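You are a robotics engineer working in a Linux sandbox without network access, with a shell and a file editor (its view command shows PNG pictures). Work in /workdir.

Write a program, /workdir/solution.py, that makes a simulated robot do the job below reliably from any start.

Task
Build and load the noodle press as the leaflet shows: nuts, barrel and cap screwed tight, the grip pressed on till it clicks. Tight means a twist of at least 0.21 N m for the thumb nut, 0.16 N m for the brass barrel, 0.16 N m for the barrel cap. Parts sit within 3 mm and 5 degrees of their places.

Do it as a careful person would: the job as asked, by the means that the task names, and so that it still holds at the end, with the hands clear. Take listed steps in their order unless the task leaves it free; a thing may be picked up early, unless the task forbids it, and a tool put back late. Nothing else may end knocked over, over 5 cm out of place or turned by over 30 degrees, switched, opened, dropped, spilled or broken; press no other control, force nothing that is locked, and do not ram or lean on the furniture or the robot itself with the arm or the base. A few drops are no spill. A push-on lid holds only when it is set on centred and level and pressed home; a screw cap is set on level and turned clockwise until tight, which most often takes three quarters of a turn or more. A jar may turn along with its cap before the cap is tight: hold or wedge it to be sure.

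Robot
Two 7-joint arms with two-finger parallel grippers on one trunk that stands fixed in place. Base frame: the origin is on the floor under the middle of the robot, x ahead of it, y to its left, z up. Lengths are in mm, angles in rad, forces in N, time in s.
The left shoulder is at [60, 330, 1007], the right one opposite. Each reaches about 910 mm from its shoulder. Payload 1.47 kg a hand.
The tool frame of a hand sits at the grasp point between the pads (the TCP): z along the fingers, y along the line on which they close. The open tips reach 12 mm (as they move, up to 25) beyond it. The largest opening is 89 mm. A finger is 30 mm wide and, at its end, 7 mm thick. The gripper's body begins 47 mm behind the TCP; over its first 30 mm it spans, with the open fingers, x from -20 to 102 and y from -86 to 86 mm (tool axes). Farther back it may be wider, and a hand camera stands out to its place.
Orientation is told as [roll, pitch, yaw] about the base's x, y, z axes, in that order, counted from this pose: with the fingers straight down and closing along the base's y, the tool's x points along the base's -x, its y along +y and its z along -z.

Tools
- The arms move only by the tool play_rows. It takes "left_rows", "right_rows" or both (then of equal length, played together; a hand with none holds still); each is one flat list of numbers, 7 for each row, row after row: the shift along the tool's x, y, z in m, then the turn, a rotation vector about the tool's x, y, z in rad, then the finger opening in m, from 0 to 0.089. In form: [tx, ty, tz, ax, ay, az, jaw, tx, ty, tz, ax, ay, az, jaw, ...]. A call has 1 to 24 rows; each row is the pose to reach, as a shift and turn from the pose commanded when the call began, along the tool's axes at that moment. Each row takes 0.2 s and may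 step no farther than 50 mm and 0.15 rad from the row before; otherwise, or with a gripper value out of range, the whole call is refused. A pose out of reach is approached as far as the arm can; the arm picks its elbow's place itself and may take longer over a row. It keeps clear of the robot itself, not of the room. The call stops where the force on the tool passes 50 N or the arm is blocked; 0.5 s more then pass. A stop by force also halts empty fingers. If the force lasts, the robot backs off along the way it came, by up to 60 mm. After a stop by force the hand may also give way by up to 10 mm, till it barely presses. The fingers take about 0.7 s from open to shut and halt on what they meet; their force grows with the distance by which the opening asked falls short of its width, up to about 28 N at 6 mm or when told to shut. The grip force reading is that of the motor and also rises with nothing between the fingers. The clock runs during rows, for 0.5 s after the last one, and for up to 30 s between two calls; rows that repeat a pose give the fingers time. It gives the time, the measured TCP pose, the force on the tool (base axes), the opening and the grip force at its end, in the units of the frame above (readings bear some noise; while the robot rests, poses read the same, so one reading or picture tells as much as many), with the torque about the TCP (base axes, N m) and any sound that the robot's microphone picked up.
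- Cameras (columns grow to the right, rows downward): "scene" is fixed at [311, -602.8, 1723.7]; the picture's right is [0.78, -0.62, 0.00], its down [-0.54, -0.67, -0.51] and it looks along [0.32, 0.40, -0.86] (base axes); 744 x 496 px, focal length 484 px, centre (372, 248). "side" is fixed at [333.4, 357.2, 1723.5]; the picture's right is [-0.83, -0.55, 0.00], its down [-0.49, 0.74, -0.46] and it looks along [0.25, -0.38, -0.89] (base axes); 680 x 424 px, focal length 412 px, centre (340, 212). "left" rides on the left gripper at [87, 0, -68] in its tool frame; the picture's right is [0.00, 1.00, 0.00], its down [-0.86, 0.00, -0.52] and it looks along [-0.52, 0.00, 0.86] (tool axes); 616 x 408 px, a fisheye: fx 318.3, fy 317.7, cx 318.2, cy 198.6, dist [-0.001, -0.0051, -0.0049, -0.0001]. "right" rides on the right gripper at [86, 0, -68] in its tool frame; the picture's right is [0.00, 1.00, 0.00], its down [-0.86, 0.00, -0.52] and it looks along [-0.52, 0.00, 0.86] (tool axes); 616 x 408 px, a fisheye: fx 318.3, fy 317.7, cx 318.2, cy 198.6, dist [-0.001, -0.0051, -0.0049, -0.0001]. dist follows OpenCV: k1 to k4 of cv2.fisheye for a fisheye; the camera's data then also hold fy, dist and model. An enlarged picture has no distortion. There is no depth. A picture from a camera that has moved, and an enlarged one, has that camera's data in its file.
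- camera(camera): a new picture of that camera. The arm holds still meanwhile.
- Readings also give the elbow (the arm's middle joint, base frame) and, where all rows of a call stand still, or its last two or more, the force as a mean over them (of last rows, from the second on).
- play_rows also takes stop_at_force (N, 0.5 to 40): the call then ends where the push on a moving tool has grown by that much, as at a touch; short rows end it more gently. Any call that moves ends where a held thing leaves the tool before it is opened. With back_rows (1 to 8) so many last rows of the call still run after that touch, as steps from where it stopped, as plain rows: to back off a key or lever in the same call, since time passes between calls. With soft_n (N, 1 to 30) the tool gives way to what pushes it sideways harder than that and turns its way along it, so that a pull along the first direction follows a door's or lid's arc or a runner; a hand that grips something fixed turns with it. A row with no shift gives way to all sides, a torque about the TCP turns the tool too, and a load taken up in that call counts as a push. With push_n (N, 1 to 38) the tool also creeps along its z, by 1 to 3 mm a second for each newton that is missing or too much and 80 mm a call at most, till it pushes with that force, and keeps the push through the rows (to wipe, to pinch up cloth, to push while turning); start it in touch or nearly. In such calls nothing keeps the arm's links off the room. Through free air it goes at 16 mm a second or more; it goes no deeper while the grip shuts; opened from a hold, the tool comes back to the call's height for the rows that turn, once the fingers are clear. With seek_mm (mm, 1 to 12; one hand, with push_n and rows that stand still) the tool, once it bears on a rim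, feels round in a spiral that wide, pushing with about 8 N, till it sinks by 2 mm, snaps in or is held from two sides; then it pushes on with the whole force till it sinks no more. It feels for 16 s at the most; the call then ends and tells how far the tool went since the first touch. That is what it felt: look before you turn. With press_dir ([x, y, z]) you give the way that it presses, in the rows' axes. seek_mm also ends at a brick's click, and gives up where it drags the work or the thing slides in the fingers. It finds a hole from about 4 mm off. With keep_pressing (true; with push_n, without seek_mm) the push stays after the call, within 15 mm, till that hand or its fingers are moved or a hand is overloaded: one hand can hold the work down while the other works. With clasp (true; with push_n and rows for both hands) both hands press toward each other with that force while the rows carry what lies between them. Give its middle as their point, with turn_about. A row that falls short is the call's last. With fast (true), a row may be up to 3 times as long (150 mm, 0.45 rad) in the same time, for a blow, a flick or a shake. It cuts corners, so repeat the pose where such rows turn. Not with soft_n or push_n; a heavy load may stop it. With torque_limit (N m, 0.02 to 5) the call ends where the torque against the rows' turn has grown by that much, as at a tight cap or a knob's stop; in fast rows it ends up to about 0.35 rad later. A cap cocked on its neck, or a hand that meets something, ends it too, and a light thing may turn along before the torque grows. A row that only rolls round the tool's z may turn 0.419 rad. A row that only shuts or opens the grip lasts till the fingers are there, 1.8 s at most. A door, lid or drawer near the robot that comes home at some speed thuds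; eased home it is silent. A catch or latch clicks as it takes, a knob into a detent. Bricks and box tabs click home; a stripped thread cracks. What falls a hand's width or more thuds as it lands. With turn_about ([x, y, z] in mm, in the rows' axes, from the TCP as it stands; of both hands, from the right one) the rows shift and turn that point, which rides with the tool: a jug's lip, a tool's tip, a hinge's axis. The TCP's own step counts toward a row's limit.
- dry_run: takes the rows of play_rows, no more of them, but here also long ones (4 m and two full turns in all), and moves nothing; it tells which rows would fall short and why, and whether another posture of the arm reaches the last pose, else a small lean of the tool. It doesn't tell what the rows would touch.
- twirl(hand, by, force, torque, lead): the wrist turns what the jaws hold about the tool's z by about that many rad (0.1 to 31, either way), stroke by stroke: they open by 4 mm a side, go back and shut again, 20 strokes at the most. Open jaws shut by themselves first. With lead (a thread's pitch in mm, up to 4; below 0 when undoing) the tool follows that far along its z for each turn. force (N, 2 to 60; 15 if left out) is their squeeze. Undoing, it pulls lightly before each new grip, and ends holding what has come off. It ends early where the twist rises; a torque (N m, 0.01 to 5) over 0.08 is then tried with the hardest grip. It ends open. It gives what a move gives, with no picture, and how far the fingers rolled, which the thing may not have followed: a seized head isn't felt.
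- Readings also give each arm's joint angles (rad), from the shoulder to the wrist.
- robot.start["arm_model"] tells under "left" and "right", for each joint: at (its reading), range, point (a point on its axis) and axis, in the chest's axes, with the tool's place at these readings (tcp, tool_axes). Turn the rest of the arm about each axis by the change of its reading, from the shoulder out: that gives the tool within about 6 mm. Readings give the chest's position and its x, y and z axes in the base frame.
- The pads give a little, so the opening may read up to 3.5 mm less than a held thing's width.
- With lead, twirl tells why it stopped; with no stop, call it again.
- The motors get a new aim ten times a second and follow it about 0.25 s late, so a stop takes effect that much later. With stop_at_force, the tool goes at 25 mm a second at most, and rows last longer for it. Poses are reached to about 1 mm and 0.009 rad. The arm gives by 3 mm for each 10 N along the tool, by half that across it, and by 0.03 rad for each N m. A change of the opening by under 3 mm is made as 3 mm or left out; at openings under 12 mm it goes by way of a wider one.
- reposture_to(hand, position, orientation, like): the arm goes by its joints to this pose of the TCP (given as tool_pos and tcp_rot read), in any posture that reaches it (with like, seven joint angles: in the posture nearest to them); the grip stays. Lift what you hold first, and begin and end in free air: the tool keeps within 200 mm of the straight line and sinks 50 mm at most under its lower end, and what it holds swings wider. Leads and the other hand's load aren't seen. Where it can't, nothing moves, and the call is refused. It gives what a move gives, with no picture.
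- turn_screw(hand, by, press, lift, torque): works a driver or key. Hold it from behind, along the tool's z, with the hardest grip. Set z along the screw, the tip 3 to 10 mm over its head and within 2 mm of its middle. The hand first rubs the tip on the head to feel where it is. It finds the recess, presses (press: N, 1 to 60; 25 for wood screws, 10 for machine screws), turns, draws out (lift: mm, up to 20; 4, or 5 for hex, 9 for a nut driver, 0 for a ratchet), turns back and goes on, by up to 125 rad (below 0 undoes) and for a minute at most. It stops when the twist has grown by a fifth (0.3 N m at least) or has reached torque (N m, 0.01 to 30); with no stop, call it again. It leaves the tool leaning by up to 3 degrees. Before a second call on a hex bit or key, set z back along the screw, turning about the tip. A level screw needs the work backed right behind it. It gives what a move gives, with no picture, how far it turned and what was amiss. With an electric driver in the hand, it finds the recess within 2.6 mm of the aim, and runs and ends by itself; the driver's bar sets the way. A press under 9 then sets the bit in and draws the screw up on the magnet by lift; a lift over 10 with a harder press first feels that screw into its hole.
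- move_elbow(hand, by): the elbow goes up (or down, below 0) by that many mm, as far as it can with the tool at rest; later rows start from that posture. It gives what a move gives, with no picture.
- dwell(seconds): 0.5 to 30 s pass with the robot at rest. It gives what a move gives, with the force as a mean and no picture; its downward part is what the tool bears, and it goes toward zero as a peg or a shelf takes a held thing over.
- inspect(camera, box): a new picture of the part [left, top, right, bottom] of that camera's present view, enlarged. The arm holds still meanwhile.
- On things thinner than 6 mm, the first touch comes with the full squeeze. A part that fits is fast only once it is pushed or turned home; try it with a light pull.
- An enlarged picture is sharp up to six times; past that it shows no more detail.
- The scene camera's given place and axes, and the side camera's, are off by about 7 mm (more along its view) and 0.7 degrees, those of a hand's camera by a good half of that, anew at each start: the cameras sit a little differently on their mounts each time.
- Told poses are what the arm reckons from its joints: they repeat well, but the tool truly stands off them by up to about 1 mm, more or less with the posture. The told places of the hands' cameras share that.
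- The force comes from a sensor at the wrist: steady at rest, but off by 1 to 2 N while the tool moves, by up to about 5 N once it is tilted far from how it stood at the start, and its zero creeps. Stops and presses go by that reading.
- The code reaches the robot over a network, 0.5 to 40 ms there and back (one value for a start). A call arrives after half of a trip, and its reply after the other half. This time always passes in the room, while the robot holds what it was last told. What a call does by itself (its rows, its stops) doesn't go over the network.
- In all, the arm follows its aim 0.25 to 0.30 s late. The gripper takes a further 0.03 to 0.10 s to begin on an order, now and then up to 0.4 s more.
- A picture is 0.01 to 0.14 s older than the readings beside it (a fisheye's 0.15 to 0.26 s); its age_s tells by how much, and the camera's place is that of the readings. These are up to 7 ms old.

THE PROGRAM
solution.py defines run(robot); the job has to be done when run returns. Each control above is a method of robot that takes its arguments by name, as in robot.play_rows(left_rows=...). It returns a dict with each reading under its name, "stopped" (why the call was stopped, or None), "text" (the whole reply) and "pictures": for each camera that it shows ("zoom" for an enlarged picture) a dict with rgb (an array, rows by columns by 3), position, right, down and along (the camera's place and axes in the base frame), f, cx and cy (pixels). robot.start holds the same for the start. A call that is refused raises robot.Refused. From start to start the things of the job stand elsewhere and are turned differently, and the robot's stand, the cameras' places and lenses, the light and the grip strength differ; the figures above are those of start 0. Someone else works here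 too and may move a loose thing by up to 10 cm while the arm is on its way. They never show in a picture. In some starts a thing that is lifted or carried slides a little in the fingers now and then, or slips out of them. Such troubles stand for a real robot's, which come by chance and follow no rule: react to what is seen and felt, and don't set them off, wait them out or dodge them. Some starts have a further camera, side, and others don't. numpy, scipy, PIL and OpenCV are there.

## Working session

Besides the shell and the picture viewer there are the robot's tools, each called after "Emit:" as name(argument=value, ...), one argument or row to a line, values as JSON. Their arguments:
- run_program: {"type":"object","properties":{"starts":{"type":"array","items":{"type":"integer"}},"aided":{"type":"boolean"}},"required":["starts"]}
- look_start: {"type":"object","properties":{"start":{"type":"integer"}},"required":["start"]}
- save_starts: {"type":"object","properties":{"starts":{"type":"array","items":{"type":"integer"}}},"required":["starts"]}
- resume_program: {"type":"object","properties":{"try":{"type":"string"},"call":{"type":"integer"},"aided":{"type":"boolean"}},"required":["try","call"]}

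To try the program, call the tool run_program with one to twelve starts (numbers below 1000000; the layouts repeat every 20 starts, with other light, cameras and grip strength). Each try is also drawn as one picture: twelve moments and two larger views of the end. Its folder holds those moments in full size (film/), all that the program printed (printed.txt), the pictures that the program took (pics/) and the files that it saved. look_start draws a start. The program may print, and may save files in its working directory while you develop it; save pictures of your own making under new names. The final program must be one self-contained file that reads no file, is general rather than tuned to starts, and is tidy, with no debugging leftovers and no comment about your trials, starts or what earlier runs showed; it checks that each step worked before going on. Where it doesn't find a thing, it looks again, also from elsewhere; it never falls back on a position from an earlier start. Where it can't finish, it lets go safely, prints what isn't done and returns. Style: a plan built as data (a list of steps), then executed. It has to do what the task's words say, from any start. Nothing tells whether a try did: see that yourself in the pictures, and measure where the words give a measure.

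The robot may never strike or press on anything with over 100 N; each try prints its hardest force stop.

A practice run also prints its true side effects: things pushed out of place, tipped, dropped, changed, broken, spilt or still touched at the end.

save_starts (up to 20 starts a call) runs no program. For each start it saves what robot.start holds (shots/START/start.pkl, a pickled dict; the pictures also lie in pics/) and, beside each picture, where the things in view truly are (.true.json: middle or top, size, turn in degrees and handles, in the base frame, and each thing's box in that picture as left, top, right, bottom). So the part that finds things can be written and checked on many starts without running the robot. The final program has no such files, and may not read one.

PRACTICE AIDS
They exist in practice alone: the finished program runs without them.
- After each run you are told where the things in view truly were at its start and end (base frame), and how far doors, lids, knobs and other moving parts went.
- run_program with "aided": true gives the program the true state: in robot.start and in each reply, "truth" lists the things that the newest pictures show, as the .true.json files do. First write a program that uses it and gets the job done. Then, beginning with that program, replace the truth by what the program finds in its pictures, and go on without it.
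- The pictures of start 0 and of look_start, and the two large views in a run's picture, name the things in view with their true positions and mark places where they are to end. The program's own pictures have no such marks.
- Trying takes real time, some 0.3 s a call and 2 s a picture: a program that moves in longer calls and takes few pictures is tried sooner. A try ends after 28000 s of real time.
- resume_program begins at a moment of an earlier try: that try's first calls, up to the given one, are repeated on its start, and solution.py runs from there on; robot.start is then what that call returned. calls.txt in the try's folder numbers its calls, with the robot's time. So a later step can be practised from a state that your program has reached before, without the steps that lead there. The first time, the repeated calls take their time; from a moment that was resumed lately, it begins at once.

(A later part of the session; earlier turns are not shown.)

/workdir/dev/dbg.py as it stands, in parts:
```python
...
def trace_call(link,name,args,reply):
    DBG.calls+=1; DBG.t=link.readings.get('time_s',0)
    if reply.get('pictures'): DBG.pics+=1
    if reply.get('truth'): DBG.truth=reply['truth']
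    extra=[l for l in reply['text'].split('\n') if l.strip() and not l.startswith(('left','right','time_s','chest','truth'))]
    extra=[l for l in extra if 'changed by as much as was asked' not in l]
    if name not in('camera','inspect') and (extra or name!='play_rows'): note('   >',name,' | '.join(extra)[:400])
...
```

Emit:
run_program(
  starts=[114,117,102,110,101],
  aided=true,
)

```text
start 114: the program ran to its end; ended at 1066 s after 580 calls; force stops 0; side effects: none; picture: runs/027_start114/film.png
truly, at the start (base frame, mm): press base middle [503.0, -505.0, 799.0], turned 129.0 degrees; catching cup middle [383.0, -658.0, 756.0], turned 10.0 degrees; press yoke middle [721.0, -385.0, 750.0], turned 131.0 degrees; press leg middle [656.0, -116.0, 787.0], turned -133.0 degrees; press leg middle [693.0, -149.0, 787.0], turned -133.0 degrees; press leg middle [730.0, -183.0, 787.0], turned -133.0 degrees; noodle die middle [113.0, -659.0, 748.0], turned 97.0 degrees; dough roll middle [303.0, -741.0, 757.0], turned 37.0 degrees; press plunger middle [430.0, -795.0, 783.0], turned -76.0 degrees; thumb nut middle [600.0, -287.0, 748.0], turned 39.0 degrees; thumb nut middle [788.0, -283.0, 748.0], turned 30.0 degrees; thumb nut middle [470.0, -334.0, 748.0], turned 140.0 degrees; brass barrel middle [307.0, -539.0, 767.0], turned -56.0 degrees; barrel cap middle [196.0, -745.0, 748.0], turned -141.0 degrees; plunger grip middle [350.0, -380.0, 755.0], turned 35.0 degrees
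truly, at the end (base frame, mm): press base middle [496.0, -481.0, 799.0], turned 128.0 degrees; catching cup middle [496.0, -480.0, 772.0], turned 10.0 degrees; press yoke middle [482.0, -491.0, 841.0], turned 128.0 degrees; press leg middle [563.0, -508.0, 793.0], turned -131.0 degrees; press leg middle [486.0, -410.0, 793.0], turned -107.0 degrees; press leg middle [439.0, -524.0, 793.0], turned -175.0 degrees; noodle die middle [497.0, -480.0, 852.0], turned 153.0 degrees; dough roll middle [303.0, -741.0, 757.0], turned 37.0 degrees; press plunger middle [430.0, -795.0, 783.0], turned -76.0 degrees; thumb nut middle [439.0, -525.0, 852.0], turned -6.0 degrees; thumb nut middle [562.0, -508.0, 852.0], turned -7.0 degrees; thumb nut middle [486.0, -410.0, 852.0], turned 159.0 degrees; brass barrel middle [568.0, -1060.0, 766.0], turned 32.0 degrees; barrel cap middle [198.0, -742.0, 748.0], turned -141.0 degrees; plunger grip middle [-44.0, -820.0, 755.0], turned -70.0 degrees
trouble: the right arm did not arrive: stopped in row 8 (right hand): the held thing left the tool; the commanded pose is now the measured one
trouble: the cup slipped out of the fingers
trouble: the right arm did not arrive: stopped in row 7 (right hand): the held thing left the tool; the commanded pose is now the measured one
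trouble: the barrel cannot be taken where it lies
trouble: the barrel cannot be taken where it lies
trouble: the barrel cannot be taken where it lies
trouble: the barrel cannot be taken where it lies
trouble: the barrel cannot be taken where it lies
trouble: the barrel cannot be taken where it lies
trouble: the barrel cannot be taken where it lies
Stopped because the barrel cannot be taken where it lies. Not done: barrel, dough, plunger, cap, grip.

start 117: the program ran to its end; ended at 1221 s after 719 calls; force stops 0; side effects: none; picture: runs/027_start117/film.png
truly, at the start (base frame, mm): press base middle [477.0, -507.0, 799.0], turned -138.0 degrees; catching cup middle [608.0, -611.0, 756.0], turned 139.0 degrees; press yoke middle [663.0, -354.0, 750.0], turned -84.0 degrees; press leg middle [741.0, -168.0, 787.0], turned -155.0 degrees; press leg middle [762.0, -214.0, 787.0], turned -155.0 degrees; press leg middle [783.0, -259.0, 787.0], turned -155.0 degrees; noodle die middle [332.0, -626.0, 748.0], turned -155.0 degrees; dough roll middle [271.0, -701.0, 757.0], turned -19.0 degrees; press plunger middle [360.0, -431.0, 783.0], turned -49.0 degrees; thumb nut middle [505.0, -311.0, 748.0], turned -8.0 degrees; thumb nut middle [572.0, -243.0, 748.0], turned -12.0 degrees; thumb nut middle [624.0, -197.0, 748.0], turned 44.0 degrees; brass barrel middle [152.0, -777.0, 767.0], turned 34.0 degrees; barrel cap middle [503.0, -713.0, 748.0], turned -24.0 degrees; plunger grip middle [236.0, -634.0, 755.0], turned 48.0 degrees
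truly, at the end (base frame, mm): press base middle [482.0, -485.0, 799.0], turned -139.0 degrees; catching cup middle [482.0, -483.0, 772.0], turned -57.0 degrees; press yoke middle [494.0, -498.0, 841.0], turned -140.0 degrees; press leg middle [528.0, -540.0, 793.0], turned -133.0 degrees; press leg middle [411.0, -498.0, 793.0], turned -138.0 degrees; press leg middle [506.0, -417.0, 793.0], turned -176.0 degrees; noodle die middle [481.0, -485.0, 852.0], turned -131.0 degrees; dough roll middle [483.0, -486.0, 878.0], turned 14.0 degrees; press plunger middle [482.0, -484.0, 939.0], turned -31.0 degrees; thumb nut middle [529.0, -539.0, 852.0], turned -52.0 degrees; thumb nut middle [411.0, -498.0, 852.0], turned -62.0 degrees; thumb nut middle [505.0, -417.0, 852.0], turned 3.0 degrees; brass barrel middle [482.0, -484.0, 882.0], turned 124.0 degrees; barrel cap middle [482.0, -484.0, 918.0], turned -124.0 degrees; plunger grip middle [482.0, -484.0, 986.0], turned 86.0 degrees
trouble: the right arm did not arrive: stopped in row 5 (right hand): the held thing left the tool; the commanded pose is now the measured one

start 102: the program ran to its end; ended at 1540 s after 861 calls; force stops 0; side effects: none; picture: runs/027_start102/film.png
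truly, at the start (base frame, mm): press base middle [675.0, -150.0, 799.0], turned -90.0 degrees; catching cup middle [794.0, -339.0, 756.0], turned -130.0 degrees; press yoke middle [703.0, 67.0, 750.0], turned -81.0 degrees; press leg middle [616.0, 245.0, 787.0], turned -80.0 degrees; press leg middle [665.0, 253.0, 787.0], turned -80.0 degrees; press leg middle [714.0, 262.0, 787.0], turned -80.0 degrees; noodle die middle [543.0, -101.0, 748.0], turned -107.0 degrees; dough roll middle [789.0, -450.0, 757.0], turned -126.0 degrees; press plunger middle [534.0, -304.0, 783.0], turned 137.0 degrees; thumb nut middle [549.0, 51.0, 748.0], turned -28.0 degrees; thumb nut middle [544.0, 109.0, 748.0], turned 155.0 degrees; thumb nut middle [517.0, 251.0, 748.0], turned -116.0 degrees; brass barrel middle [602.0, -467.0, 767.0], turned 11.0 degrees; barrel cap middle [826.0, -140.0, 748.0], turned -158.0 degrees; plunger grip middle [649.0, -596.0, 755.0], turned 130.0 degrees
truly, at the end (base frame, mm): press base middle [667.0, -171.0, 799.0], turned -87.0 degrees; catching cup middle [666.0, -171.0, 772.0], turned 179.0 degrees; press yoke middle [684.0, -170.0, 841.0], turned -87.0 degrees; press leg middle [627.0, -111.0, 793.0], turned -103.0 degrees; press leg middle [634.0, -236.0, 793.0], turned -155.0 degrees; press leg middle [739.0, -168.0, 793.0], turned -65.0 degrees; dough roll middle [667.0, -174.0, 878.0], turned -104.0 degrees; press plunger middle [666.0, -171.0, 939.0], turned 154.0 degrees; thumb nut middle [627.0, -111.0, 852.0], turned -76.0 degrees; thumb nut middle [634.0, -235.0, 852.0], turned 110.0 degrees; thumb nut middle [738.0, -167.0, 852.0], turned -161.0 degrees; brass barrel middle [666.0, -171.0, 882.0], turned 164.0 degrees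; barrel cap middle [666.0, -171.0, 918.0], turned 41.0 degrees; plunger grip middle [666.0, -171.0, 986.0], turned 163.0 degrees; green cruet middle [140.0, -910.0, 797.0], turned -180.0 degrees
trouble: the cup does not go into its place
trouble: the right arm did not arrive: stopped in row 6 (right hand): the held thing left the tool; the commanded pose is now the measured one

start 110: the program ran to its end; ended at 1460 s after 847 calls; force stops 0; side effects: none; picture: runs/027_start110/film.png
truly, at the start (base frame, mm): press base middle [675.0, -150.0, 799.0], turned -90.0 degrees; catching cup middle [731.0, -474.0, 756.0], turned 20.0 degrees; press yoke middle [730.0, 79.0, 750.0], turned -145.0 degrees; press leg middle [645.0, 254.0, 787.0], turned -89.0 degrees; press leg middle [695.0, 254.0, 787.0], turned -89.0 degrees; press leg middle [745.0, 255.0, 787.0], turned -89.0 degrees; noodle die middle [858.0, -104.0, 748.0], turned -14.0 degrees; dough roll middle [568.0, -468.0, 757.0], turned -162.0 degrees; press plunger middle [850.0, -292.0, 783.0], turned -172.0 degrees; thumb nut middle [585.0, 78.0, 748.0], turned -117.0 degrees; thumb nut middle [517.0, 72.0, 748.0], turned 117.0 degrees; thumb nut middle [531.0, -11.0, 748.0], turned 28.0 degrees; brass barrel middle [761.0, -308.0, 767.0], turned -70.0 degrees; barrel cap middle [652.0, -352.0, 748.0], turned 101.0 degrees; plunger grip middle [579.0, -573.0, 755.0], turned -131.0 degrees; peg board middle [695.0, 254.0, 754.0], turned -89.0 degrees
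truly, at the end (base frame, mm): press base middle [675.0, -150.0, 799.0], turned -90.0 degrees; catching cup middle [675.0, -150.0, 772.0], turned 85.0 degrees; press yoke middle [666.0, -166.0, 841.0], turned 151.0 degrees; press leg middle [639.0, -87.0, 793.0], turned -119.0 degrees; press leg middle [639.0, -212.0, 793.0], turned -149.0 degrees; press leg middle [747.0, -150.0, 793.0], turned -91.0 degrees; noodle die middle [675.0, -149.0, 852.0], turned 41.0 degrees; dough roll middle [675.0, -147.0, 878.0], turned -130.0 degrees; press plunger middle [675.0, -149.0, 939.0], turned -159.0 degrees; thumb nut middle [747.0, -150.0, 852.0], turned -158.0 degrees; thumb nut middle [639.0, -88.0, 852.0], turned 77.0 degrees; thumb nut middle [639.0, -212.0, 852.0], turned -18.0 degrees; brass barrel middle [675.0, -150.0, 882.0], turned 159.0 degrees; barrel cap middle [675.0, -150.0, 918.0], turned -61.0 degrees; plunger grip middle [675.0, -149.0, 986.0], turned -105.0 degrees; green cruet middle [140.0, -910.0, 797.0], turned -180.0 degrees
trouble: the views of the left camera do not agree
trouble: the right arm did not arrive: stopped in row 6 (right hand): the held thing left the tool; the commanded pose is now the measured one

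start 101: the program ran to its end; ended at 1309 s after 755 calls; force stops 0; side effects: none; picture: runs/027_start101/film.png
truly, at the start (base frame, mm): press base middle [422.0, -503.0, 799.0], turned -131.0 degrees; catching cup middle [598.0, -573.0, 756.0], turned 46.0 degrees; press yoke middle [698.0, -447.0, 750.0], turned 149.0 degrees; press leg middle [704.0, -201.0, 787.0], turned -132.0 degrees; press leg middle [741.0, -234.0, 787.0], turned -132.0 degrees; press leg middle [779.0, -267.0, 787.0], turned -132.0 degrees; noodle die middle [567.0, -303.0, 748.0], turned -176.0 degrees; dough roll middle [484.0, -682.0, 757.0], turned -113.0 degrees; press plunger middle [346.0, -785.0, 783.0], turned -135.0 degrees; thumb nut middle [549.0, -399.0, 748.0], turned 56.0 degrees; thumb nut middle [458.0, -321.0, 748.0], turned -163.0 degrees; thumb nut middle [623.0, -170.0, 748.0], turned -30.0 degrees; brass barrel middle [323.0, -669.0, 767.0], turned 12.0 degrees; barrel cap middle [46.0, -660.0, 748.0], turned -152.0 degrees; plunger grip middle [135.0, -760.0, 755.0], turned -110.0 degrees
truly, at the end (base frame, mm): press base middle [418.0, -507.0, 799.0], turned -131.0 degrees; catching cup middle [418.0, -507.0, 772.0], turned 99.0 degrees; press yoke middle [401.0, -513.0, 841.0], turned 109.0 degrees; press leg middle [431.0, -436.0, 793.0], turned -122.0 degrees; press leg middle [472.0, -553.0, 793.0], turned -126.0 degrees; press leg middle [349.0, -531.0, 793.0], turned -171.0 degrees; noodle die middle [418.0, -506.0, 852.0], turned 156.0 degrees; dough roll middle [421.0, -506.0, 878.0], turned -103.0 degrees; press plunger middle [419.0, -507.0, 939.0], turned -107.0 degrees; thumb nut middle [431.0, -437.0,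 852.0], turned 37.0 degrees; thumb nut middle [472.0, -554.0, 852.0], turned 159.0 degrees; thumb nut middle [350.0, -531.0, 852.0], turned -89.0 degrees; brass barrel middle [418.0, -507.0, 882.0], turned -169.0 degrees; barrel cap middle [418.0, -507.0, 918.0], turned 81.0 degrees; plunger grip middle [419.0, -507.0, 986.0], turned -63.0 degrees
trouble: the right arm did not arrive: stopped in row 6 (right hand): the held thing left the tool; the commanded pose is now the measured one
trouble: the grip does not click
```

```bash
cd /workdir; grep -n "TROUBLE" runs/027_start114/log.txt | head -5 | cut -c1-150; grep -n "pick barrel" runs/027_start114/log.txt | head -1; awk '/==== step 9/{f=1} f' runs/027_start114/log.txt | grep -v "update" | cut -c1-190 | head -60
```

```text
51:[46 100s] TROUBLE the right arm did not arrive: stopped in row 8 (right hand): the held thing left the tool; the commanded pose is now the measured
54:[50 108s] TROUBLE the cup slipped out of the fingers
395:[530 928s] TROUBLE the right arm did not arrive: stopped in row 7 (right hand): the held thing left the tool; the commanded pose is now the measur
422:[574 1048s] TROUBLE the barrel cannot be taken where it lies
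423:[576 1051s] TROUBLE the barrel cannot be taken where it lies
353:[481 837s] pick barrel right cost 59 swing, tilt [-16.   0.]
[481 837s] ==== step 9
[481 837s] pick barrel right cost 59 swing, tilt [-16.   0.]
[482 843s]   travel right [ 311. -545.  873.] joints [-0.18 -0.39 -0.53  2.67 -0.26  0.83  0.48] off [-0.4  1.  -0.6]
[484 843s]   examine barrel 0.61 [0.61] 94 (belief-truth [-0.7  1.   0. ] z[736.0, 797.0] yaw -56.0 tilt 94)
[485 843s]   measure barrel [-0.5  0.2] 0.63 (belief-truth [-0.7  0.9  0. ] z[736.0, 797.0] yaw -56.0 tilt 94)
[486 851s]   travel right [ 310. -544.  824.] joints [-0.16 -0.24 -0.58  2.72 -0.22  0.64  0.43] off [ 0.4 -0.6 -0.1]
[487 851s]   measure barrel [-0.1 -0.4] 0.64 (belief-truth [-0.8  0.5  0. ] z[736.0, 797.0] yaw -56.0 tilt 94)
[489 856s]   grasp barrel gap 48.6 grip 28.0 force [ 0.9  0.1 -0.4] off [ 0.36 -0.31  0.01]
[491 857s]   hold barrel gap 48.6 (belief-truth [-0.1  0.7  0.1] z[771.0, 833.0] yaw -55.0 tilt 94)
[492 862s]   travel right [  63. -832.  868.] joints [-0.69  0.37 -0.94  2.05  0.38  0.9  -2.  ] off [ 1.3 -0.6 -1.1]
[495 864s]   hold barrel gap 48.6 (belief-truth [-0.5 -0.5  0. ] z[766.0, 827.0] yaw 8.0 tilt 94)
[496 868s]   lower: above 4.0 aside [-0.31  0.34] push [ 0.2 -0.1  0.2] False
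[497 870s]   lower: above 0.2 aside [0.19 0.24] push [0.1 0.1 0.9] True
[499 874s] pick barrel right cost 55 swing, tilt [-81.  50.]
[502 884s]    > move_elbow 
[502 884s]   travel right [  68. -832.  871.] joints [-0.61  0.45 -0.69  2.04 -0.7   1.02  2.17] off [-0.1  0.  -0.2]
[504 884s]   examine barrel 0.55 [0.55] 94 (belief-truth [-1.   2.1  0. ] z[733.0, 800.0] yaw -44.0 tilt 94)
[505 884s]   measure barrel [-0.  -0.4] 0.53 (belief-truth [-1.3  2.1  0. ] z[733.0, 800.0] yaw -44.0 tilt 94)
[506 889s]   travel right [  68. -832.  829.] joints [-0.62  0.55 -0.67  2.05 -0.69  0.93  2.21] off [-0.   0.4 -0.1]
[507 889s]   measure barrel [ 0.2 -0.4] 0.51 (belief-truth [-1.2  1.7  0. ] z[733.0, 800.0] yaw -44.0 tilt 94)
[509 894s]   grasp barrel gap 48.6 grip 28.3 force [ 2.5  0.8 -1. ] off [-0.46  0.06 -0.27]
[511 895s]   hold barrel gap 48.6 (belief-truth [-0.2  0.2  0.5] z[768.0, 834.0] yaw -43.0 tilt 94)
[512 900s]   travel right [  74. -795.  885.] joints [-1.41  0.67 -0.45  1.45  0.54  1.83  0.29] off [ 0.2 -0.   0.5]
[515 902s]   hold barrel gap 48.6 (belief-truth [-0.6 -0.1  1. ] z[769.0, 844.0] yaw -122.0 tilt 0)
[516 906s]   lower: above 4.2 aside [-0.41 -0.21] push [ 0.  -0.1 -0.1] False
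[517 908s]   lower: above 1.1 aside [-0.11 -0.31] push [-0.2  0.   0.7] True
[519 912s] pick barrel right cost 0 swing, tilt [0. 0.]
[520 915s]   travel right [  77. -791.  908.] joints [-1.07  0.04 -0.47  2.18  0.02  0.92 -0.02] off [-0.   0.1  0.1]
[522 915s]   examine barrel 0.48 [0.48] 0 (belief-truth [0.1 2.  0.5] z[740.0, 815.0] yaw -122.0 tilt 0)
[523 915s]   measure barrel [-0.1  1. ] 0.52 (belief-truth [-0.1  2.   0.5] z[740.0, 815.0] yaw -122.0 tilt 0)
[524 920s]   travel right [  76. -789.  842.] joints [-1.07  0.16 -0.47  2.25  0.11  0.75 -0.09] off [-0.5  0.3  0. ]
[525 920s]   measure barrel [ 0.3 -1.5] 0.49 (belief-truth [0.2 0.6 0.5] z[740.0, 815.0] yaw -122.0 tilt 0)
[527 924s]   grasp barrel gap 48.0 grip 28.2 force [ 1.4 -0.2 -0.2] off [0.25 0.48 0.6 ]
[529 926s]   SLID barrel [ -0.21   0.06 -24.66] 0.48
[529 926s]   hold barrel gap 46.4 (belief-truth [0.4 1.1 0.4] z[750.0, 826.0] yaw -122.0 tilt 1)
[530 928s]    > play_rows stopped in row 7 (right hand): the held thing left the tool; the commanded pose is now the measured one
[530 928s]   missed [-162.88  395.93   89.19] [ 0.   -0.    0.95] stopped in row 7 (right hand): the held thing left the tool; the commanded pose is now the measured one [ 0.9  0.3 -0.4]
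[530 928s] TROUBLE the right arm did not arrive: stopped in row 7 (right hand): the held thing left the tool; the commanded pose is now the measured one
[533 936s]    > reposture_to 
[541 936s] found barrel
[547 936s] found barrel
[548 963s]   travel right [ 173. -803.  890.] joints [-1.61  0.15  0.28  2.1  -0.05  0.9   0.04] off [0.1 0.1 0.2]
[549 963s] found barrel
[550 971s]   travel right [  74. -704.  890.] joints [-1.68 -0.22  0.14  2.51  0.04  0.84 -0.04] off [ 0.1  0.5 -0.8]
[551 971s] found barrel
[552 980s]   travel right [ 293. -682.  890.] joints [-1.35 -0.06  0.37  2.33  0.02  0.86 -0.01] off [0.3 0.1 0.1]
[553 980s] found barrel
[554 992s]   travel right [ 265. -895.  890.] joints [-1.46  0.53  0.3   1.57 -0.17  1.07  0.1 ] off [ 0.1  0.3 -1. ]
[555 992s] found barrel [ 276. -402.  767.] 94 0.48
[555 992s] pick grip right cost 1 swing, tilt [20.  0.]
[557 1012s]    > move_elbow 
[557 1012s]   travel right [ 348. -377.  873.] joints [-0.52 -0.53  0.37  2.79  0.24  0.85 -0.54] off [-0.8 -0.4 -1.1]
[558 1012s]   gone barrel
[559 1012s]   measure grip [ 0.  -0.4] 0.75 (belief-truth [-0.8  1.1  0.5] z[740.0, 771.0] yaw 35.0 tilt 0)
[560 1024s]   travel right [ 349. -379.  799.] joints [-0.58 -0.27  0.46  2.86  0.24  0.55 -0.34] off [-0.1 -0.1  0.3]
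[561 1024s]   measure grip [-0.2 -0.1] 0.81 (belief-truth [-1.   1.   0.5] z[740.0, 771.0] yaw 35.0 tilt 0)
[563 1027s]   grasp grip gap 42.9 grip 27.8 force [ 1.2  0.1 -0.1] off [-0.63  0.19  0.12]
[565 1029s]   hold grip gap 42.9 (belief-truth [-1.  -0.8 -0.3] z[775.0, 806.0] yaw 35.0 tilt 0)
[567 1037s]   travel right [ -44. -818.  868.] joints [-1.51  0.23 -0.29  2.08  0.09  0.85 -0.03] off [-0.1 -0.  -1.2]
[570 1039s]   hold grip gap 42.9 (belief-truth [ 0.2  1.7 -0.2] z[770.0, 801.0] yaw -71.0 tilt 0)
```

```bash
cd /workdir; awk '/press on/{f=1} f' runs/027_start101/log.txt | cut -c1-150 | head -70; grep -h "pushed" -A4 runs/027_start1{14,17,02}/log.txt | cut -c1-140
```

```text
[660 1171s] press on [-30.   0.] slack 1.4754212294865283
[661 1175s]   travel right [ 418. -506. 1051.] joints [-0.29 -0.27 -0.15  2.08 -0.04  1.34  0.55] off [-0.  -0.6 -0.3]
[667 1192s]   steadied [-0.12 -0.18  0.14] 10.7 [-0.7  0.3  1. ] [ 1.16  1.33 -0.07  0.7  -0.22 -0.21  0.27]
[670 1195s]   push [ 0.06 -0.17  2.32] None [ 0.3 -0.1 -0.2] [-0.6  0.6  0. ] 0.2 -1.5
[671 1196s]   push [ 0.16 -0.27  1.22] None [0.4 0.  0. ] [-0.6  0.9 -0.2] 0.2 -1.5
[672 1197s]   push [ 0.16 -0.17  0.22] None [ 0.4 -0.2  0.1] [-0.4  1.1 -0.2] 0.2 -1.5
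[673 1198s]   push [ 0.56 -0.07 -1.48] None [0.4 0.  1.3] [-0.1  1.  -1.9] -0.9 -1.5
[674 1198s]   push [ 0.76 -0.27 -1.98] None [ 0.1 -0.3  3.1] [-0.7  0.8 -2.9] -1.4 -1.5
[675 1199s]   push [ 0.46 -0.27 -2.18] None [ 0.1 -0.5  4.5] [-0.7  1.  -4.7] -1.8 -1.5
[676 1200s]   push [ 0.56 -0.47 -2.68] None [-0.8  0.2  6.1] [ 0.   0.1 -6.2] -2.2 -1.5
[677 1201s]   push [ 0.36 -0.47 -3.18] None [-0.3 -0.2  7.6] [ 0.1  0.1 -7.7] -2.5 -1.5
[678 1201s]   push [ 0.36 -0.77 -4.18] None [-0.2 -0.2  8.3] [ 0.   0.1 -8.4] -3.4 -1.5
[679 1202s]   push [ 0.36 -0.77 -4.18] None [-0.2  0.   8.5] [ 0.2 -0.2 -9.3] -3.3 1.5
[680 1203s]   push [ 0.36 -0.87 -4.08] None [-0.3  0.3  8.6] [ 0.4 -0.7 -9.3] -3.2 1.5
[681 1204s]   push [ 0.36 -0.87 -3.98] None [-0.5  0.   8.7] [ 0.5 -1.2 -9.3] -3.1 1.5
[682 1204s]   push [ 0.26 -0.87 -3.98] None [-0.7  0.2  8.9] [ 0.6 -1.7 -9.7] -3.1 1.5
[683 1205s]   push [ 0.26 -0.77 -3.98] None [-0.7  0.3  8.9] [  0.8  -2.  -10. ] -3.1 1.5
[684 1206s]   push [ 0.26 -0.77 -3.98] None [-0.7  0.2  8.9] [  0.9  -2.5 -10. ] -3.0 1.5
[685 1207s]   push [ 0.46 -0.87 -4.18] None [-1.   0.4 11.2] [  1.3  -3.1 -10.4] -3.2 -1.5
[686 1207s]   push [ 0.46 -0.87 -4.28] None [-1.   0.7 11.1] [  1.5  -3.3 -10.3] -3.2 1.5
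[687 1208s]   push [ 0.46 -0.97 -4.38] None [-1.   0.4 11. ] [  1.5  -4.1 -10.3] -3.3 1.5
[688 1209s]   push [ 0.46 -0.97 -4.38] None [-0.7  0.4 11.2] [  1.9  -4.2 -10.3] -3.3 1.5
[689 1210s]   push [ 0.46 -0.97 -4.48] None [-1.   0.3 10.9] [  1.8  -4.4 -10. ] -3.4 1.5
[690 1210s]   push [ 0.46 -1.07 -4.48] None [-0.7  0.4 10.8] [  2.1  -4.5 -10.2] -3.4 1.5
[691 1211s]   push [ 0.46 -1.07 -4.48] None [-0.9  0.2 10.7] [  2.1  -5.1 -10.4] -3.4 1.5
[692 1212s]   push [ 0.46 -1.17 -4.58] None [-0.7  0.2 10.8] [  2.   -5.1 -10.3] -3.4 1.5
[693 1213s]   push [ 0.46 -1.17 -4.58] None [-0.9  0.  10.4] [  2.6  -5.9 -10.4] -3.5 1.5
[694 1213s]   push [ 0.46 -1.17 -4.58] None [-0.6  0.  10.6] [  2.7  -5.8 -10.4] -3.5 1.5
[695 1214s]   push [ 0.66 -1.17 -4.68] None [-1.  -0.6 10.2] [  2.9  -5.9 -10.2] -3.5 1.5
[696 1215s]   push [ 0.76 -1.17 -4.68] None [-1.2 -0.6 10.1] [  3.   -6.1 -10.6] -3.5 1.5
[697 1216s]    > play_rows stops so far: 1 | stopped in row 1 (left hand): the arm was blocked; the commanded pose is now the measured one
[697 1216s]   push [ 1.36 -1.27 -1.48] None [ 0.7 -1.   3.6] [-0.6  1.2 -3.5] -1.0 1.5
[698 1218s]    > play_rows stops so far: 1
[699 1218s]    > play_rows stops so far: 1
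[699 1218s]   lets go [-0.1  -0.62  2.54] [-0.3  0.7 -0.1]
[700 1220s]    > play_rows stops so far: 1
[701 1222s]    > play_rows stops so far: 1
[701 1222s] TROUBLE the grip does not click
[702 1224s]    > play_rows stops so far: 1
[703 1225s]    > play_rows stops so far: 1
[704 1226s]    > play_rows stops so far: 1
[705 1229s]    > play_rows stops so far: 1
[705 1229s] press on [-30.   0.] slack 1.4754212294865283
[706 1236s]    > play_rows stops so far: 1
[707 1238s]    > play_rows stops so far: 1
[708 1240s]    > play_rows stops so far: 1
[708 1240s]   travel right [ 418. -506. 1051.] joints [-0.29 -0.28 -0.15  2.08 -0.04  1.33  0.56] off [-0.5 -0.1 -0.1]
[709 1246s]    > play_rows stops so far: 1
[710 1249s]    > play_rows stops so far: 1
[711 1252s]    > play_rows stops so far: 1
[712 1254s]    > play_rows stops so far: 1
[713 1256s]    > play_rows stops so far: 1
[714 1257s]    > play_rows stops so far: 1
[714 1257s]   steadied [0.51 0.12 0.17] 10.7 [-0.2  0.6  0.9] [ 1.16  1.33 -0.07  0.7  -0.22 -0.2   0.27]
[715 1258s]    > play_rows stops so far: 1
[716 1259s]    > play_rows stops so far: 1
[717 1260s]    > play_rows stops so far: 1
[717 1260s]   push [-0.04 -0.67  2.82] None [-0.1  0.3 -0.2] [-0.3  1.5  0.4] 0.2 -1.5
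[718 1261s]    > play_rows stops so far: 1
[718 1261s]   push [ 0.06 -0.47  1.72] None [-0.1  0.2  0. ] [-0.4  1.1  0.1] 0.2 -1.5
[719 1261s]    > play_rows stops so far: 1
[719 1261s]   push [ 0.36 -0.57 -0.78] None [0.  0.5 0. ] [-0.3  1.3  0.1] 0.2 -1.5
[720 1262s]    > play_rows stops so far: 1
[720 1262s]   push [ 0.46 -0.47 -1.58] None [0.3 0.1 0.1] [-0.5  1.4 -0.3] -0.1 -1.5
[721 1263s]    > play_rows stops so far: 1
[721 1263s]   push [ 0.76 -0.37 -2.28] None [ 0.  -1.3  2.5] [-0.6  1.1 -1.8] -1.0 -1.5
[722 1264s]    > play_rows stops so far: 1
[722 1264s]   push [ 0.76 -0.47 -2.58] None [-0.4 -0.6  3.8] [-0.1  0.8 -3.1] -1.3 -1.5
[723 1264s]    > play_rows stops so far: 1
[723 1264s]   push [ 0.56 -0.47 -3.38] None [-0.7 -0.6  5.3] [ 0.   0.6 -5. ] -1.8 -1.5
[33 71s]   pushed [-10.07  18.99   2.52] [ 0.2 -0.6 -0.4]
[35 76s]   travel right [ 492. -485.  918.] joints [-0.9   0.02  0.56  2.17 -0.01  0.95  0.02] off [-0.4 -0.1  0.4]
[36 76s]   update base [3.2 3.9] 0.68
[36 76s]   update cup [2.3 0.2] 0.53
[36 76s]   update barrel [ 4.  -2.5] 0.67
--
[39 72s]   pushed [ 5.58 23.87  1.42] [ -4.1 -14.1   0.3]
[41 78s]   travel right [ 482. -483.  918.] joints [-0.97 -0.01  0.62  2.19  0.    0.96 -0.  ] off [ 0.6 -0.6 -0.6]
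[42 78s]   update base [ 0.4 -0.9] 0.54
[42 78s]   update plunger [ 0.5 -6.1] 0.62
[42 78s]   update die [ 4.3 -3.9] 0.77
--
[33 101s]   pushed [-10.97 -21.6    2.72] [ 1.5 15.1 -1.2]
[35 106s]   travel right [ 664. -172.  918.] joints [ 0.1   0.57  0.22  1.4  -0.13  1.17  0.07] off [-0.4  0.5  0.5]
[36 106s]   update base [ 4.  -0.9] 0.64
[36 106s]   update yoke [29.  41.8] 0.01
[36 106s]   update cup [ 5.5 -8. ] 0.71
```

View /workdir/runs/027_start114/film.png

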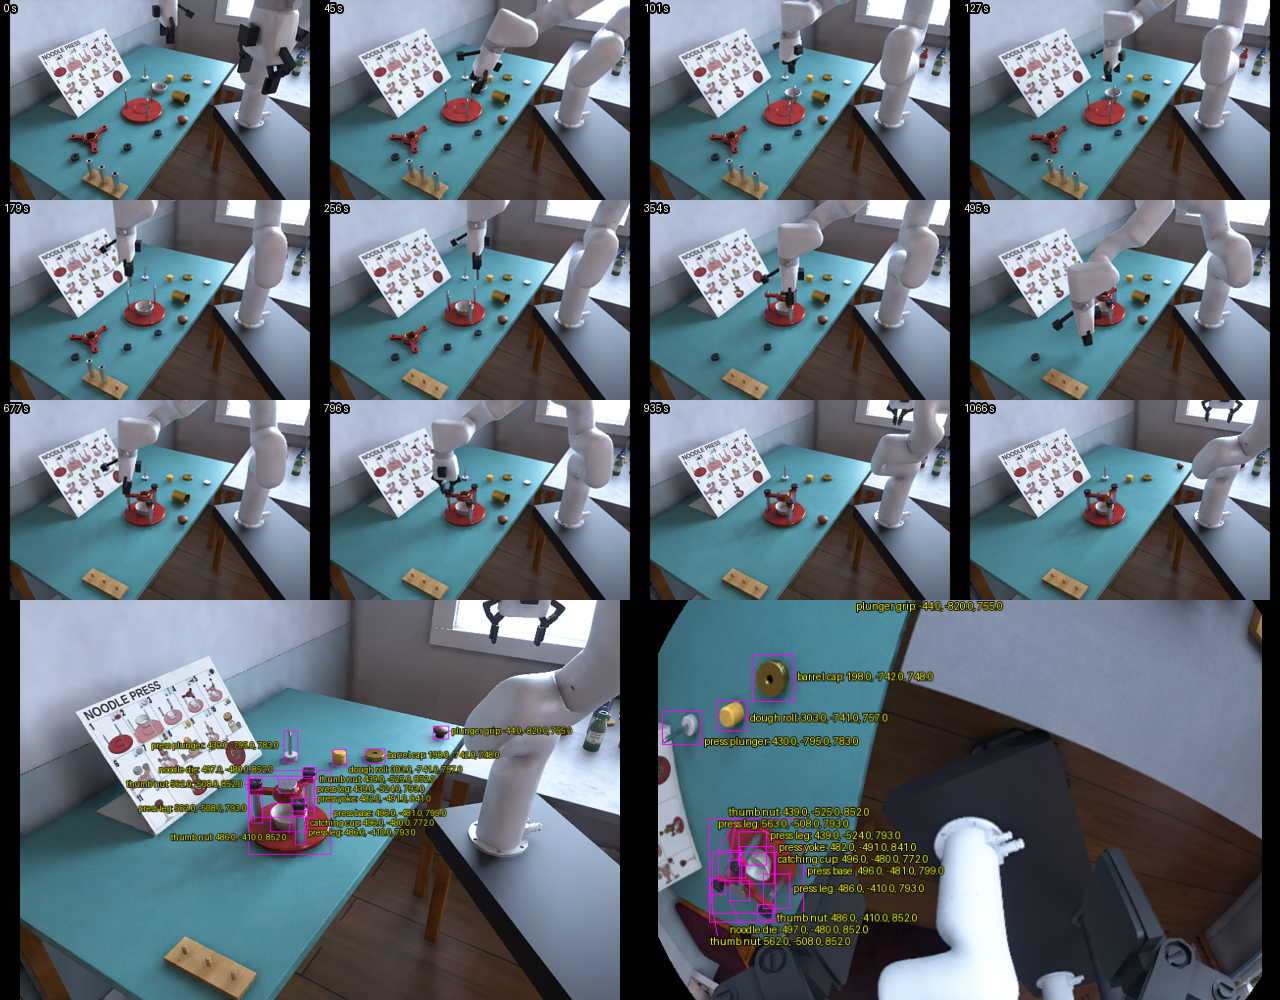

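```bash
cd /workdir; sed -i "s/if 'changed by as much as was asked' not in l\]/if 'changed by as much as was asked' not in l and 'stops so far' not in l]/" dev/dbg.py; for f in runs/0{19,24,26,27}_*/log.txt; do grep -H -B4 "play_rows.*left the tool" $f | grep "hold \|SLID\|left the tool" | sed 's/runs.//; s/.log.txt//; s/; the commanded.*//' | cut -c1-150; done; echo; grep -H -A1 SLID runs/0{24,26,27}_*/log.txt | sed 's/runs.//; s/.log.txt//' | grep -v "^--" | cut -c1-140
```

```text
019_start82:[525 930s]    > play_rows stopped in row 5 (right hand): the held thing left the tool
019_start85:[636 1155s]    > play_rows stopped in row 1 (right hand): the held thing left the tool
019_start86:[650 1164s]    > play_rows stopped in row 1 (right hand): the held thing left the tool
019_start88:[610 1080s]    > play_rows stopped in row 1 (right hand): the held thing left the tool
019_start90:[36 95s]    > play_rows stopped in row 5 (right hand): the held thing left the tool
019_start90:[617 1105s]    > play_rows stopped in row 2 (right hand): the held thing left the tool
019_start92-[40 93s]   hold dough gap 33.9 [0.65 0.15 0.13] 2.3 q 0.13 [ 0.1  -0.04 -3.71] -3.3 q 0.34 col 0.86 (belief-truth [-0.5  2.   0.2] z[770.0
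019_start92:[42 97s]    > play_rows stopped in row 6 (left hand): the held thing left the tool
019_start92-[411 748s]   hold nut gap 27.7 [-0.6   0.13 -0.85] -2.3 q 0.76 [-0.62  0.13 -0.88] -2.4 q 0.75 col 0.72 (belief-truth [-1.4  1.2  0.2] z[8
019_start92:[412 750s]    > play_rows heard: thud | stopped in row 8 (left hand): the held thing left the tool
019_start95:[188 352s]    > play_rows stopped in row 1 (left hand): the held thing left the tool
019_start96-[339 649s]   hold nut gap 29.7 [-0.21 -0.26 -0.01] 0.4 q 0.67 [-0.75 -0.21 -0.34] -2.6 q 0.79 col 0.8 (belief-truth [-0.4 -0.   0.1] z[800
019_start96:[340 652s]    > play_rows stopped in row 7 (left hand): the held thing left the tool
019_start96-[359 668s]   hold nut gap 28.1 [-0.93 -0.26 -0.93] -4.0 q 0.39 [-1.7  -0.09 -3.73] 4.8 q 0.63 col 0.82 (belief-truth [ 2.  -0.2 -0. ] z[80
019_start96:[360 670s]    > play_rows heard: thud | stopped in row 6 (left hand): the held thing left the tool
024_start108:[96 184s]    > play_rows stopped in row 5 (left hand): the held thing left the tool
024_start114:[515 892s]    > play_rows stopped in row 3 (right hand): the held thing left the tool
024_start117-[194 301s]   hold nut gap 29.0 (belief-truth [-0.9 -0.2  0.5] z[775.0, 792.0] yaw -8.0 tilt 0)
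024_start117:[195 302s]    > play_rows stopped in row 5 (right hand): the held thing left the tool
026_start101:[90 169s]    > play_rows stopped in row 5 (right hand): the held thing left the tool
026_start102-[141 281s]   hold leg gap 17.6 (belief-truth [-1.2 -0.2  0.7] z[785.0, 860.0] yaw -81.0 tilt 0)
026_start102:[142 284s]    > play_rows heard: thud | stopped in row 9 (left hand): the held thing left the tool
026_start110:[610 1084s]    > play_rows stopped in row 3 (right hand): the held thing left the tool
026_start110-[716 1248s]   hold grip gap 43.7 (belief-truth [-1.   0.4  0.2] z[775.0, 806.0] yaw -130.0 tilt 0)
026_start110:[717 1251s]    > play_rows heard: thud, thud | stopped in row 13 (right hand): the held thing left the tool
026_start114:[411 740s]    > play_rows stopped in row 5 (right hand): the held thing left the tool
026_start115:[642 1120s]    > play_rows stopped in row 3 (right hand): the held thing left the tool
027_start101:[148 244s]    > play_rows stopped in row 6 (right hand): the held thing left the tool
027_start101:[532 968s]    > play_rows stopped in row 3 (right hand): the held thing left the tool
027_start102:[667 1230s]    > play_rows stopped in row 3 (right hand): the held thing left the tool
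027_start102-[718 1298s]   hold cap gap 54.3 (belief-truth [ 0.9  0.3 -0.2] z[775.0, 791.0] yaw -172.0 tilt 0)
027_start102:[719 1300s]    > play_rows stopped in row 6 (right hand): the held thing left the tool
027_start110:[651 1140s]    > play_rows stopped in row 3 (right hand): the held thing left the tool
027_start110-[760 1314s]   hold grip gap 43.7 (belief-truth [-1.3 -0.5  0.1] z[775.0, 806.0] yaw -130.0 tilt 0)
027_start110:[761 1316s]    > play_rows stopped in row 6 (right hand): the held thing left the tool
027_start114-[45 97s]   hold cup gap 80.3 (belief-truth [ 0.   0.  -0.3] z[775.0, 806.0] yaw 9.0 tilt 0)
027_start114:[46 100s]    > play_rows stopped in row 8 (right hand): the held thing left the tool
027_start114-[529 926s]   SLID barrel [ -0.21   0.06 -24.66] 0.48
027_start114-[529 926s]   hold barrel gap 46.4 (belief-truth [0.4 1.1 0.4] z[750.0, 826.0] yaw -122.0 tilt 1)
027_start114:[530 928s]    > play_rows stopped in row 7 (right hand): the held thing left the tool
027_start117:[75 140s]    > play_rows stopped in row 5 (right hand): the held thing left the tool

024_start102:[192 341s]   SLID nut [-0.49  0.59 -0.  ] 0.53 0.78
024_start102-[192 341s]   hold nut gap 30.0 (belief-truth [-0.2  0.3  0.2] z[885.0, 902.0] yaw -75.0 tilt 1)
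024_start108:[648 1100s]   SLID plunger [-21.41] 0.12 0.62
024_start108-[648 1100s]   hold plunger gap 8.0 (belief-truth [ 0.  -0.5  0.7] z[753.0, 841.0] yaw -82.0 tilt 0)
024_start114:[524 897s]   SLID dough [-6.57] 0.19 0.47
024_start114-[524 897s]   hold dough gap 34.9 (belief-truth [-1.5  0.3 -1.5] z[938.0, 974.0] yaw 83.0 tilt 0)
024_start117:[46 86s]   SLID cup [-8.41] 0.15 0.46
024_start117-[46 86s]   hold cup gap 80.8 (belief-truth [0.7 0.9 0.5] z[765.0, 799.0] yaw 140.0 tilt 2)
024_start117:[126 200s]   SLID leg [7.5] 0.26 0.54
024_start117-[126 200s]   hold leg gap 16.8 (belief-truth [-6.8 -0.8 -2.2] z[784.0, 859.0] yaw -153.0 tilt 0)
024_start117:[131 204s]   SLID leg [-3.64] 0.21 0.48
024_start117-[131 204s]   hold leg gap 16.8 (belief-truth [-6.6  2.4 -3.3] z[884.0, 959.0] yaw -178.0 tilt 1)
024_start117:[145 218s]   SLID leg [-5.73] 0.27 0.42
024_start117-[145 218s]   hold leg gap 16.4 (belief-truth [-5.8  2.4 -9.1] z[886.0, 962.0] yaw -177.0 tilt 2)
024_start117:[507 890s]   SLID barrel [-3.26] 0.16 0.5
024_start117-[507 890s]   hold barrel gap 48.6 (belief-truth [ 1.4 -0.9 -0.3] z[766.0, 842.0] yaw -36.0 tilt 1)
024_start117:[526 916s]   SLID barrel [-2.66] 0.24 0.37
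024_start117-[526 916s]   hold barrel gap 48.6 (belief-truth [-0.4  0.4 -0.2] z[883.0, 958.0] yaw -69.0 tilt 0)
024_start117:[585 1007s]   SLID dough [-5.71 -7.72 -0.07] 0.28 0.53
024_start117-[585 1007s]   hold dough gap 33.9 (belief-truth [-7.3  2.1 -5.1] z[942.0, 977.0] yaw 20.0 tilt 0)
026_start102:[611 1109s]   SLID barrel [ 0.32  0.02 -4.4 ] 0.72
026_start102-[611 1109s]   hold barrel gap 48.1 (belief-truth [ 0.  -0.1  0.7] z[879.0, 954.0] yaw -15.0 tilt 0)
026_start110:[131 243s]   SLID leg [ -0.08  -0.09 -17.77] 0.75
026_start110-[131 243s]   hold leg gap 16.3 (belief-truth [ 1.2 -0.3  0.2] z[766.0, 841.0] yaw -89.0 tilt 1)
026_start110:[520 932s]   SLID barrel [ -0.2    0.08 -13.78] 0.39
026_start110-[520 932s]   hold barrel gap 48.3 (belief-truth [ 1.1 -0.6 -7.4] z[756.0, 826.0] yaw -91.0 tilt 84)
026_start110:[661 1150s]   SLID cap [-0.89  1.12 -0.49] 0.82
026_start110-[661 1150s]   hold cap gap 54.0 (belief-truth [ 0.8 -0.1 -0.8] z[775.0, 791.0] yaw 102.0 tilt 0)
026_start114:[76 148s]   SLID leg [-0.8   0.84 -1.1 ] 0.72
026_start114-[76 148s]   hold leg gap 17.3 (belief-truth [-2.6  1.5 -1. ] z[881.0, 956.0] yaw -149.0 tilt 0)
026_start114:[482 853s]   SLID barrel [-0.    0.73 -2.24] 0.63
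026_start114-[482 853s]   hold barrel gap 48.0 (belief-truth [-0.9  0.1 -0.1] z[767.0, 843.0] yaw -118.0 tilt 1)
026_start114:[629 1063s]   SLID cap [ 0.46  0.86 -1.03] 0.72
026_start114-[629 1063s]   hold cap gap 51.5 (belief-truth [-2.2  0.7 -0.5] z[1007.0, 1023.0] yaw -89.0 tilt 0)
026_start115:[406 743s]   SLID nut [ 0.44  0.53 -1.43] 0.76
026_start115-[406 743s]   hold nut gap 29.5 (belief-truth [ 0.5  0.1 -1.4] z[886.0, 902.0] yaw 96.0 tilt 0)
026_start117:[82 153s]   SLID leg [-1.22  0.25 -2.84] 0.7
026_start117-[82 153s]   hold leg gap 16.8 (belief-truth [ 0.7 -0.4 -0.9] z[879.0, 954.0] yaw -142.0 tilt 1)
026_start117:[546 947s]   SLID dough [0.53 0.65 1.4 ] 0.55
026_start117-[546 947s]   hold dough gap 33.9 (belief-truth [0.6 0.3 1. ] z[945.0, 980.0] yaw 24.0 tilt 0)
027_start102:[212 439s]   SLID leg [-0.66  0.54  1.6 ] 0.76
027_start102-[212 439s]   hold leg gap 16.7 (belief-truth [0.7 0.6 1.5] z[784.0, 860.0] yaw -88.0 tilt 1)
027_start110:[807 1388s]   SLID grip [ 1.01  1.04 -3.47] 0.78
027_start110-[807 1388s]   hold grip gap 43.3 (belief-truth [-1.  -0.8  0.7] z[1001.0, 1032.0] yaw -104.0 tilt 0)
027_start114:[529 926s]   SLID barrel [ -0.21   0.06 -24.66] 0.48
027_start114-[529 926s]   hold barrel gap 46.4 (belief-truth [0.4 1.1 0.4] z[750.0, 826.0] yaw -122.0 tilt 1)
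027_start117:[188 302s]   SLID yoke [-0.39 -0.37 -5.46] 0.48
027_start117-[188 302s]   hold yoke gap 66.1 (belief-truth [-0.2  0.9 -1.2] z[878.0, 899.0] yaw -142.0 tilt 0)
```

```bash
cd /workdir; for s in 101 117 102 110; do echo == $s; grep "press on\|  push \|lets go" runs/027_start$s/log.txt | grep -v "lower\|stroke" | awk '/press on/{n=0} {L[n++]=$0} END{print L[0]; print n; for(i=n-9;i<n;i+=2) print L[i]; print L[n-2]}' | cut -c1-140; done; sed -n 44,62p runs/027_start114/log.txt | cut -c1-170
```

```text
== 101
[705 1229s] press on [-30.   0.] slack 1.4754212294865283
29
[736 1274s]   push [ 0.56 -0.77 -5.18] None [-1.5  0.  10.3] [  2.8  -8.4 -10.7] -3.1 1.5
[738 1276s]   push [ 0.66 -0.77 -5.18] None [-1.4 -0.1 10.2] [  3.1  -8.9 -10.4] -3.1 1.5
[740 1278s]   push [ 0.66 -0.77 -5.18] None [-1.7  0.  10.6] [  3.1  -9.2 -10.9] -3.1 1.5
[742 1279s]   push [ 0.76 -0.87 -5.28] None [-1.9  0.6 12.1] [  3.6  -9.9 -10.7] -3.0 -1.5
[745 1282s]   lets go [-0.5  -0.22  9.24] [-0.1 -0.8 -9.9]
[743 1280s]   push [ 0.96 -0.97 -5.98] snap [-3.   1.2 14.4] [  4.1 -10.4 -11.8] -3.0 -1.5
== 117
[669 1148s] press on [-30.   0.] slack -5.591605181031241
31
[700 1186s]   push [ 0.57  0.26 -3.08] None [-1.7  2.3  9.3] [  7.7 -10.6  -9.7] -3.2 1.5
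[702 1188s]   push [ 0.57  0.36 -3.08] None [-1.6  2.3  9.4] [  8.  -11.   -9.7] -3.2 1.5
[704 1189s]   push [ 0.57  0.36 -3.08] None [-1.6  2.2  9.3] [  8.1 -11.5  -9.5] -3.1 1.5
[706 1191s]   push [ 0.77  0.46 -3.18] None [-2.6  2.4 12.1] [  8.6 -11.9  -9.9] -3.0 -1.5
[709 1194s]   lets go [0.17 1.01 8.84] [ 2.6 -3.5 -9. ]
[707 1192s]   push [ 0.87  0.76 -4.28] snap [-3.4  2.8 12.7] [  8.6 -12.  -10.6] -3.0 -1.5
== 102
[821 1476s] press on [-40.   0.] slack 123.97711908602241
20
[841 1506s]   push [ 0.15  0.17 -1.38] None [-2.6 -0.5 11.6] [  2.5  -1.2 -12.3] -2.4 1.5
[843 1507s]   push [ 0.25  0.47 -2.58] None [-3.2 -0.8 13.6] [  3.2  -1.3 -13.4] -3.5 -1.5
[845 1509s]   push [ 0.35  0.37 -1.78] None [-2.9 -0.7 14.4] [  2.9  -1.8 -15.4] -2.5 1.5
[847 1510s]   push [ 0.05  0.27 -2.08] None [-2.5 -0.4 16.3] [  3.2  -2.4 -16. ] -2.6 -1.5
[850 1514s]   lets go [0.59 0.5  7.64] [-1.6  0.  -2.2]
[848 1511s]   push [ 0.25  0.37 -3.68] snap [-2.7 -0.8 17.5] [  2.9  -2.2 -16.9] -3.5 -1.5
== 110
[817 1403s] press on [-40.   0.] slack 130.0695749978134
10
[827 1426s]   push [ 0.3  -0.29  2.42] None [0.  0.1 0. ] [ 0.5 -0.8 -0.2] 0.1 -1.5
[829 1427s]   push [ 0.2  -0.69 -0.28] None [0.3 0.2 2. ] [ 0.7 -1.  -1.4] -1.1 -1.5
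[831 1429s]   push [ 0.3  -0.69 -0.68] None [0.1 0.  4.5] [ 0.5 -0.9 -4.3] -1.4 -1.5
[833 1430s]   push [ 0.5  -0.39 -1.38] None [-1.4 -0.8  7.9] [ 1.7 -0.9 -6.8] -1.8 -1.5
[836 1433s]   lets go [ 0.32 -0.18  1.54] [0.3 0.1 0.2]
[834 1431s]   push [ 0.6  -0.69 -2.38] snap [-1.  -1.3  8. ] [ 1.4 -0.6 -7.9] -1.8 -1.5
[39 90s]   measure cup [-0.4  0.2] 0.46 (belief-truth [-0.8  1.  -0.4] z[740.0, 771.0] yaw 10.0 tilt 0)
[40 93s]   travel right [ 382. -657.  791.] joints [-1.15  0.28  0.36  2.28 -0.17  0.62  0.13] off [-0.6  0.5 -0. ]
[41 93s]   measure cup [ 0.5 -0.6] 0.59 (belief-truth [-0.2  0.5 -0.4] z[740.0, 771.0] yaw 10.0 tilt 0)
[43 96s]   grasp cup gap 80.3 grip 28.5 force [ 0.1 -0.5 -0.5] off [ 0.56 -0.2  -0.25]
[45 97s]   hold cup gap 80.3 (belief-truth [ 0.   0.  -0.3] z[775.0, 806.0] yaw 9.0 tilt 0)
[46 100s]    > play_rows stopped in row 8 (right hand): the held thing left the tool; the commanded pose is now the measured one
[46 100s]   missed [111.11  82.12   4.82] [-0.    0.   -0.31] stopped in row 8 (right hand): the held thing left the tool; the commanded pose is now the measured one [ 0.
[46 100s] TROUBLE the right arm did not arrive: stopped in row 8 (right hand): the held thing left the tool; the commanded pose is now the measured one
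[48 106s]   travel right [  96. -853.  867.] joints [-1.5   0.29 -0.01  1.97  0.01  0.88 -0.02] off [-0.5  0.4 -1.1]
[49 106s]   update cap [2.1 1.4] 0.73
[50 108s] TROUBLE the cup slipped out of the fingers
[61 116s] found cup [ 428. -603.  756.] 0 0.63
[61 116s] pick cup right cost 18 swing, tilt [0. 0.]
[62 126s]   travel right [ 428. -603.  872.] joints [-0.99  0.09  0.36  2.23 -0.04  0.82  0.03] off [-0.1  1.4  1. ]
[63 126s]   update base [ 0.  -0.7] 0.65
[63 126s]   update barrel [ 0.1 -0.7] 0.55
[63 126s]   update dough [0.6 0.4] 0.75
[63 126s]   update plunger [-0.8 -7.7] 0.83
[63 126s]   update cup [-0.3 -5. ] 0.66
```

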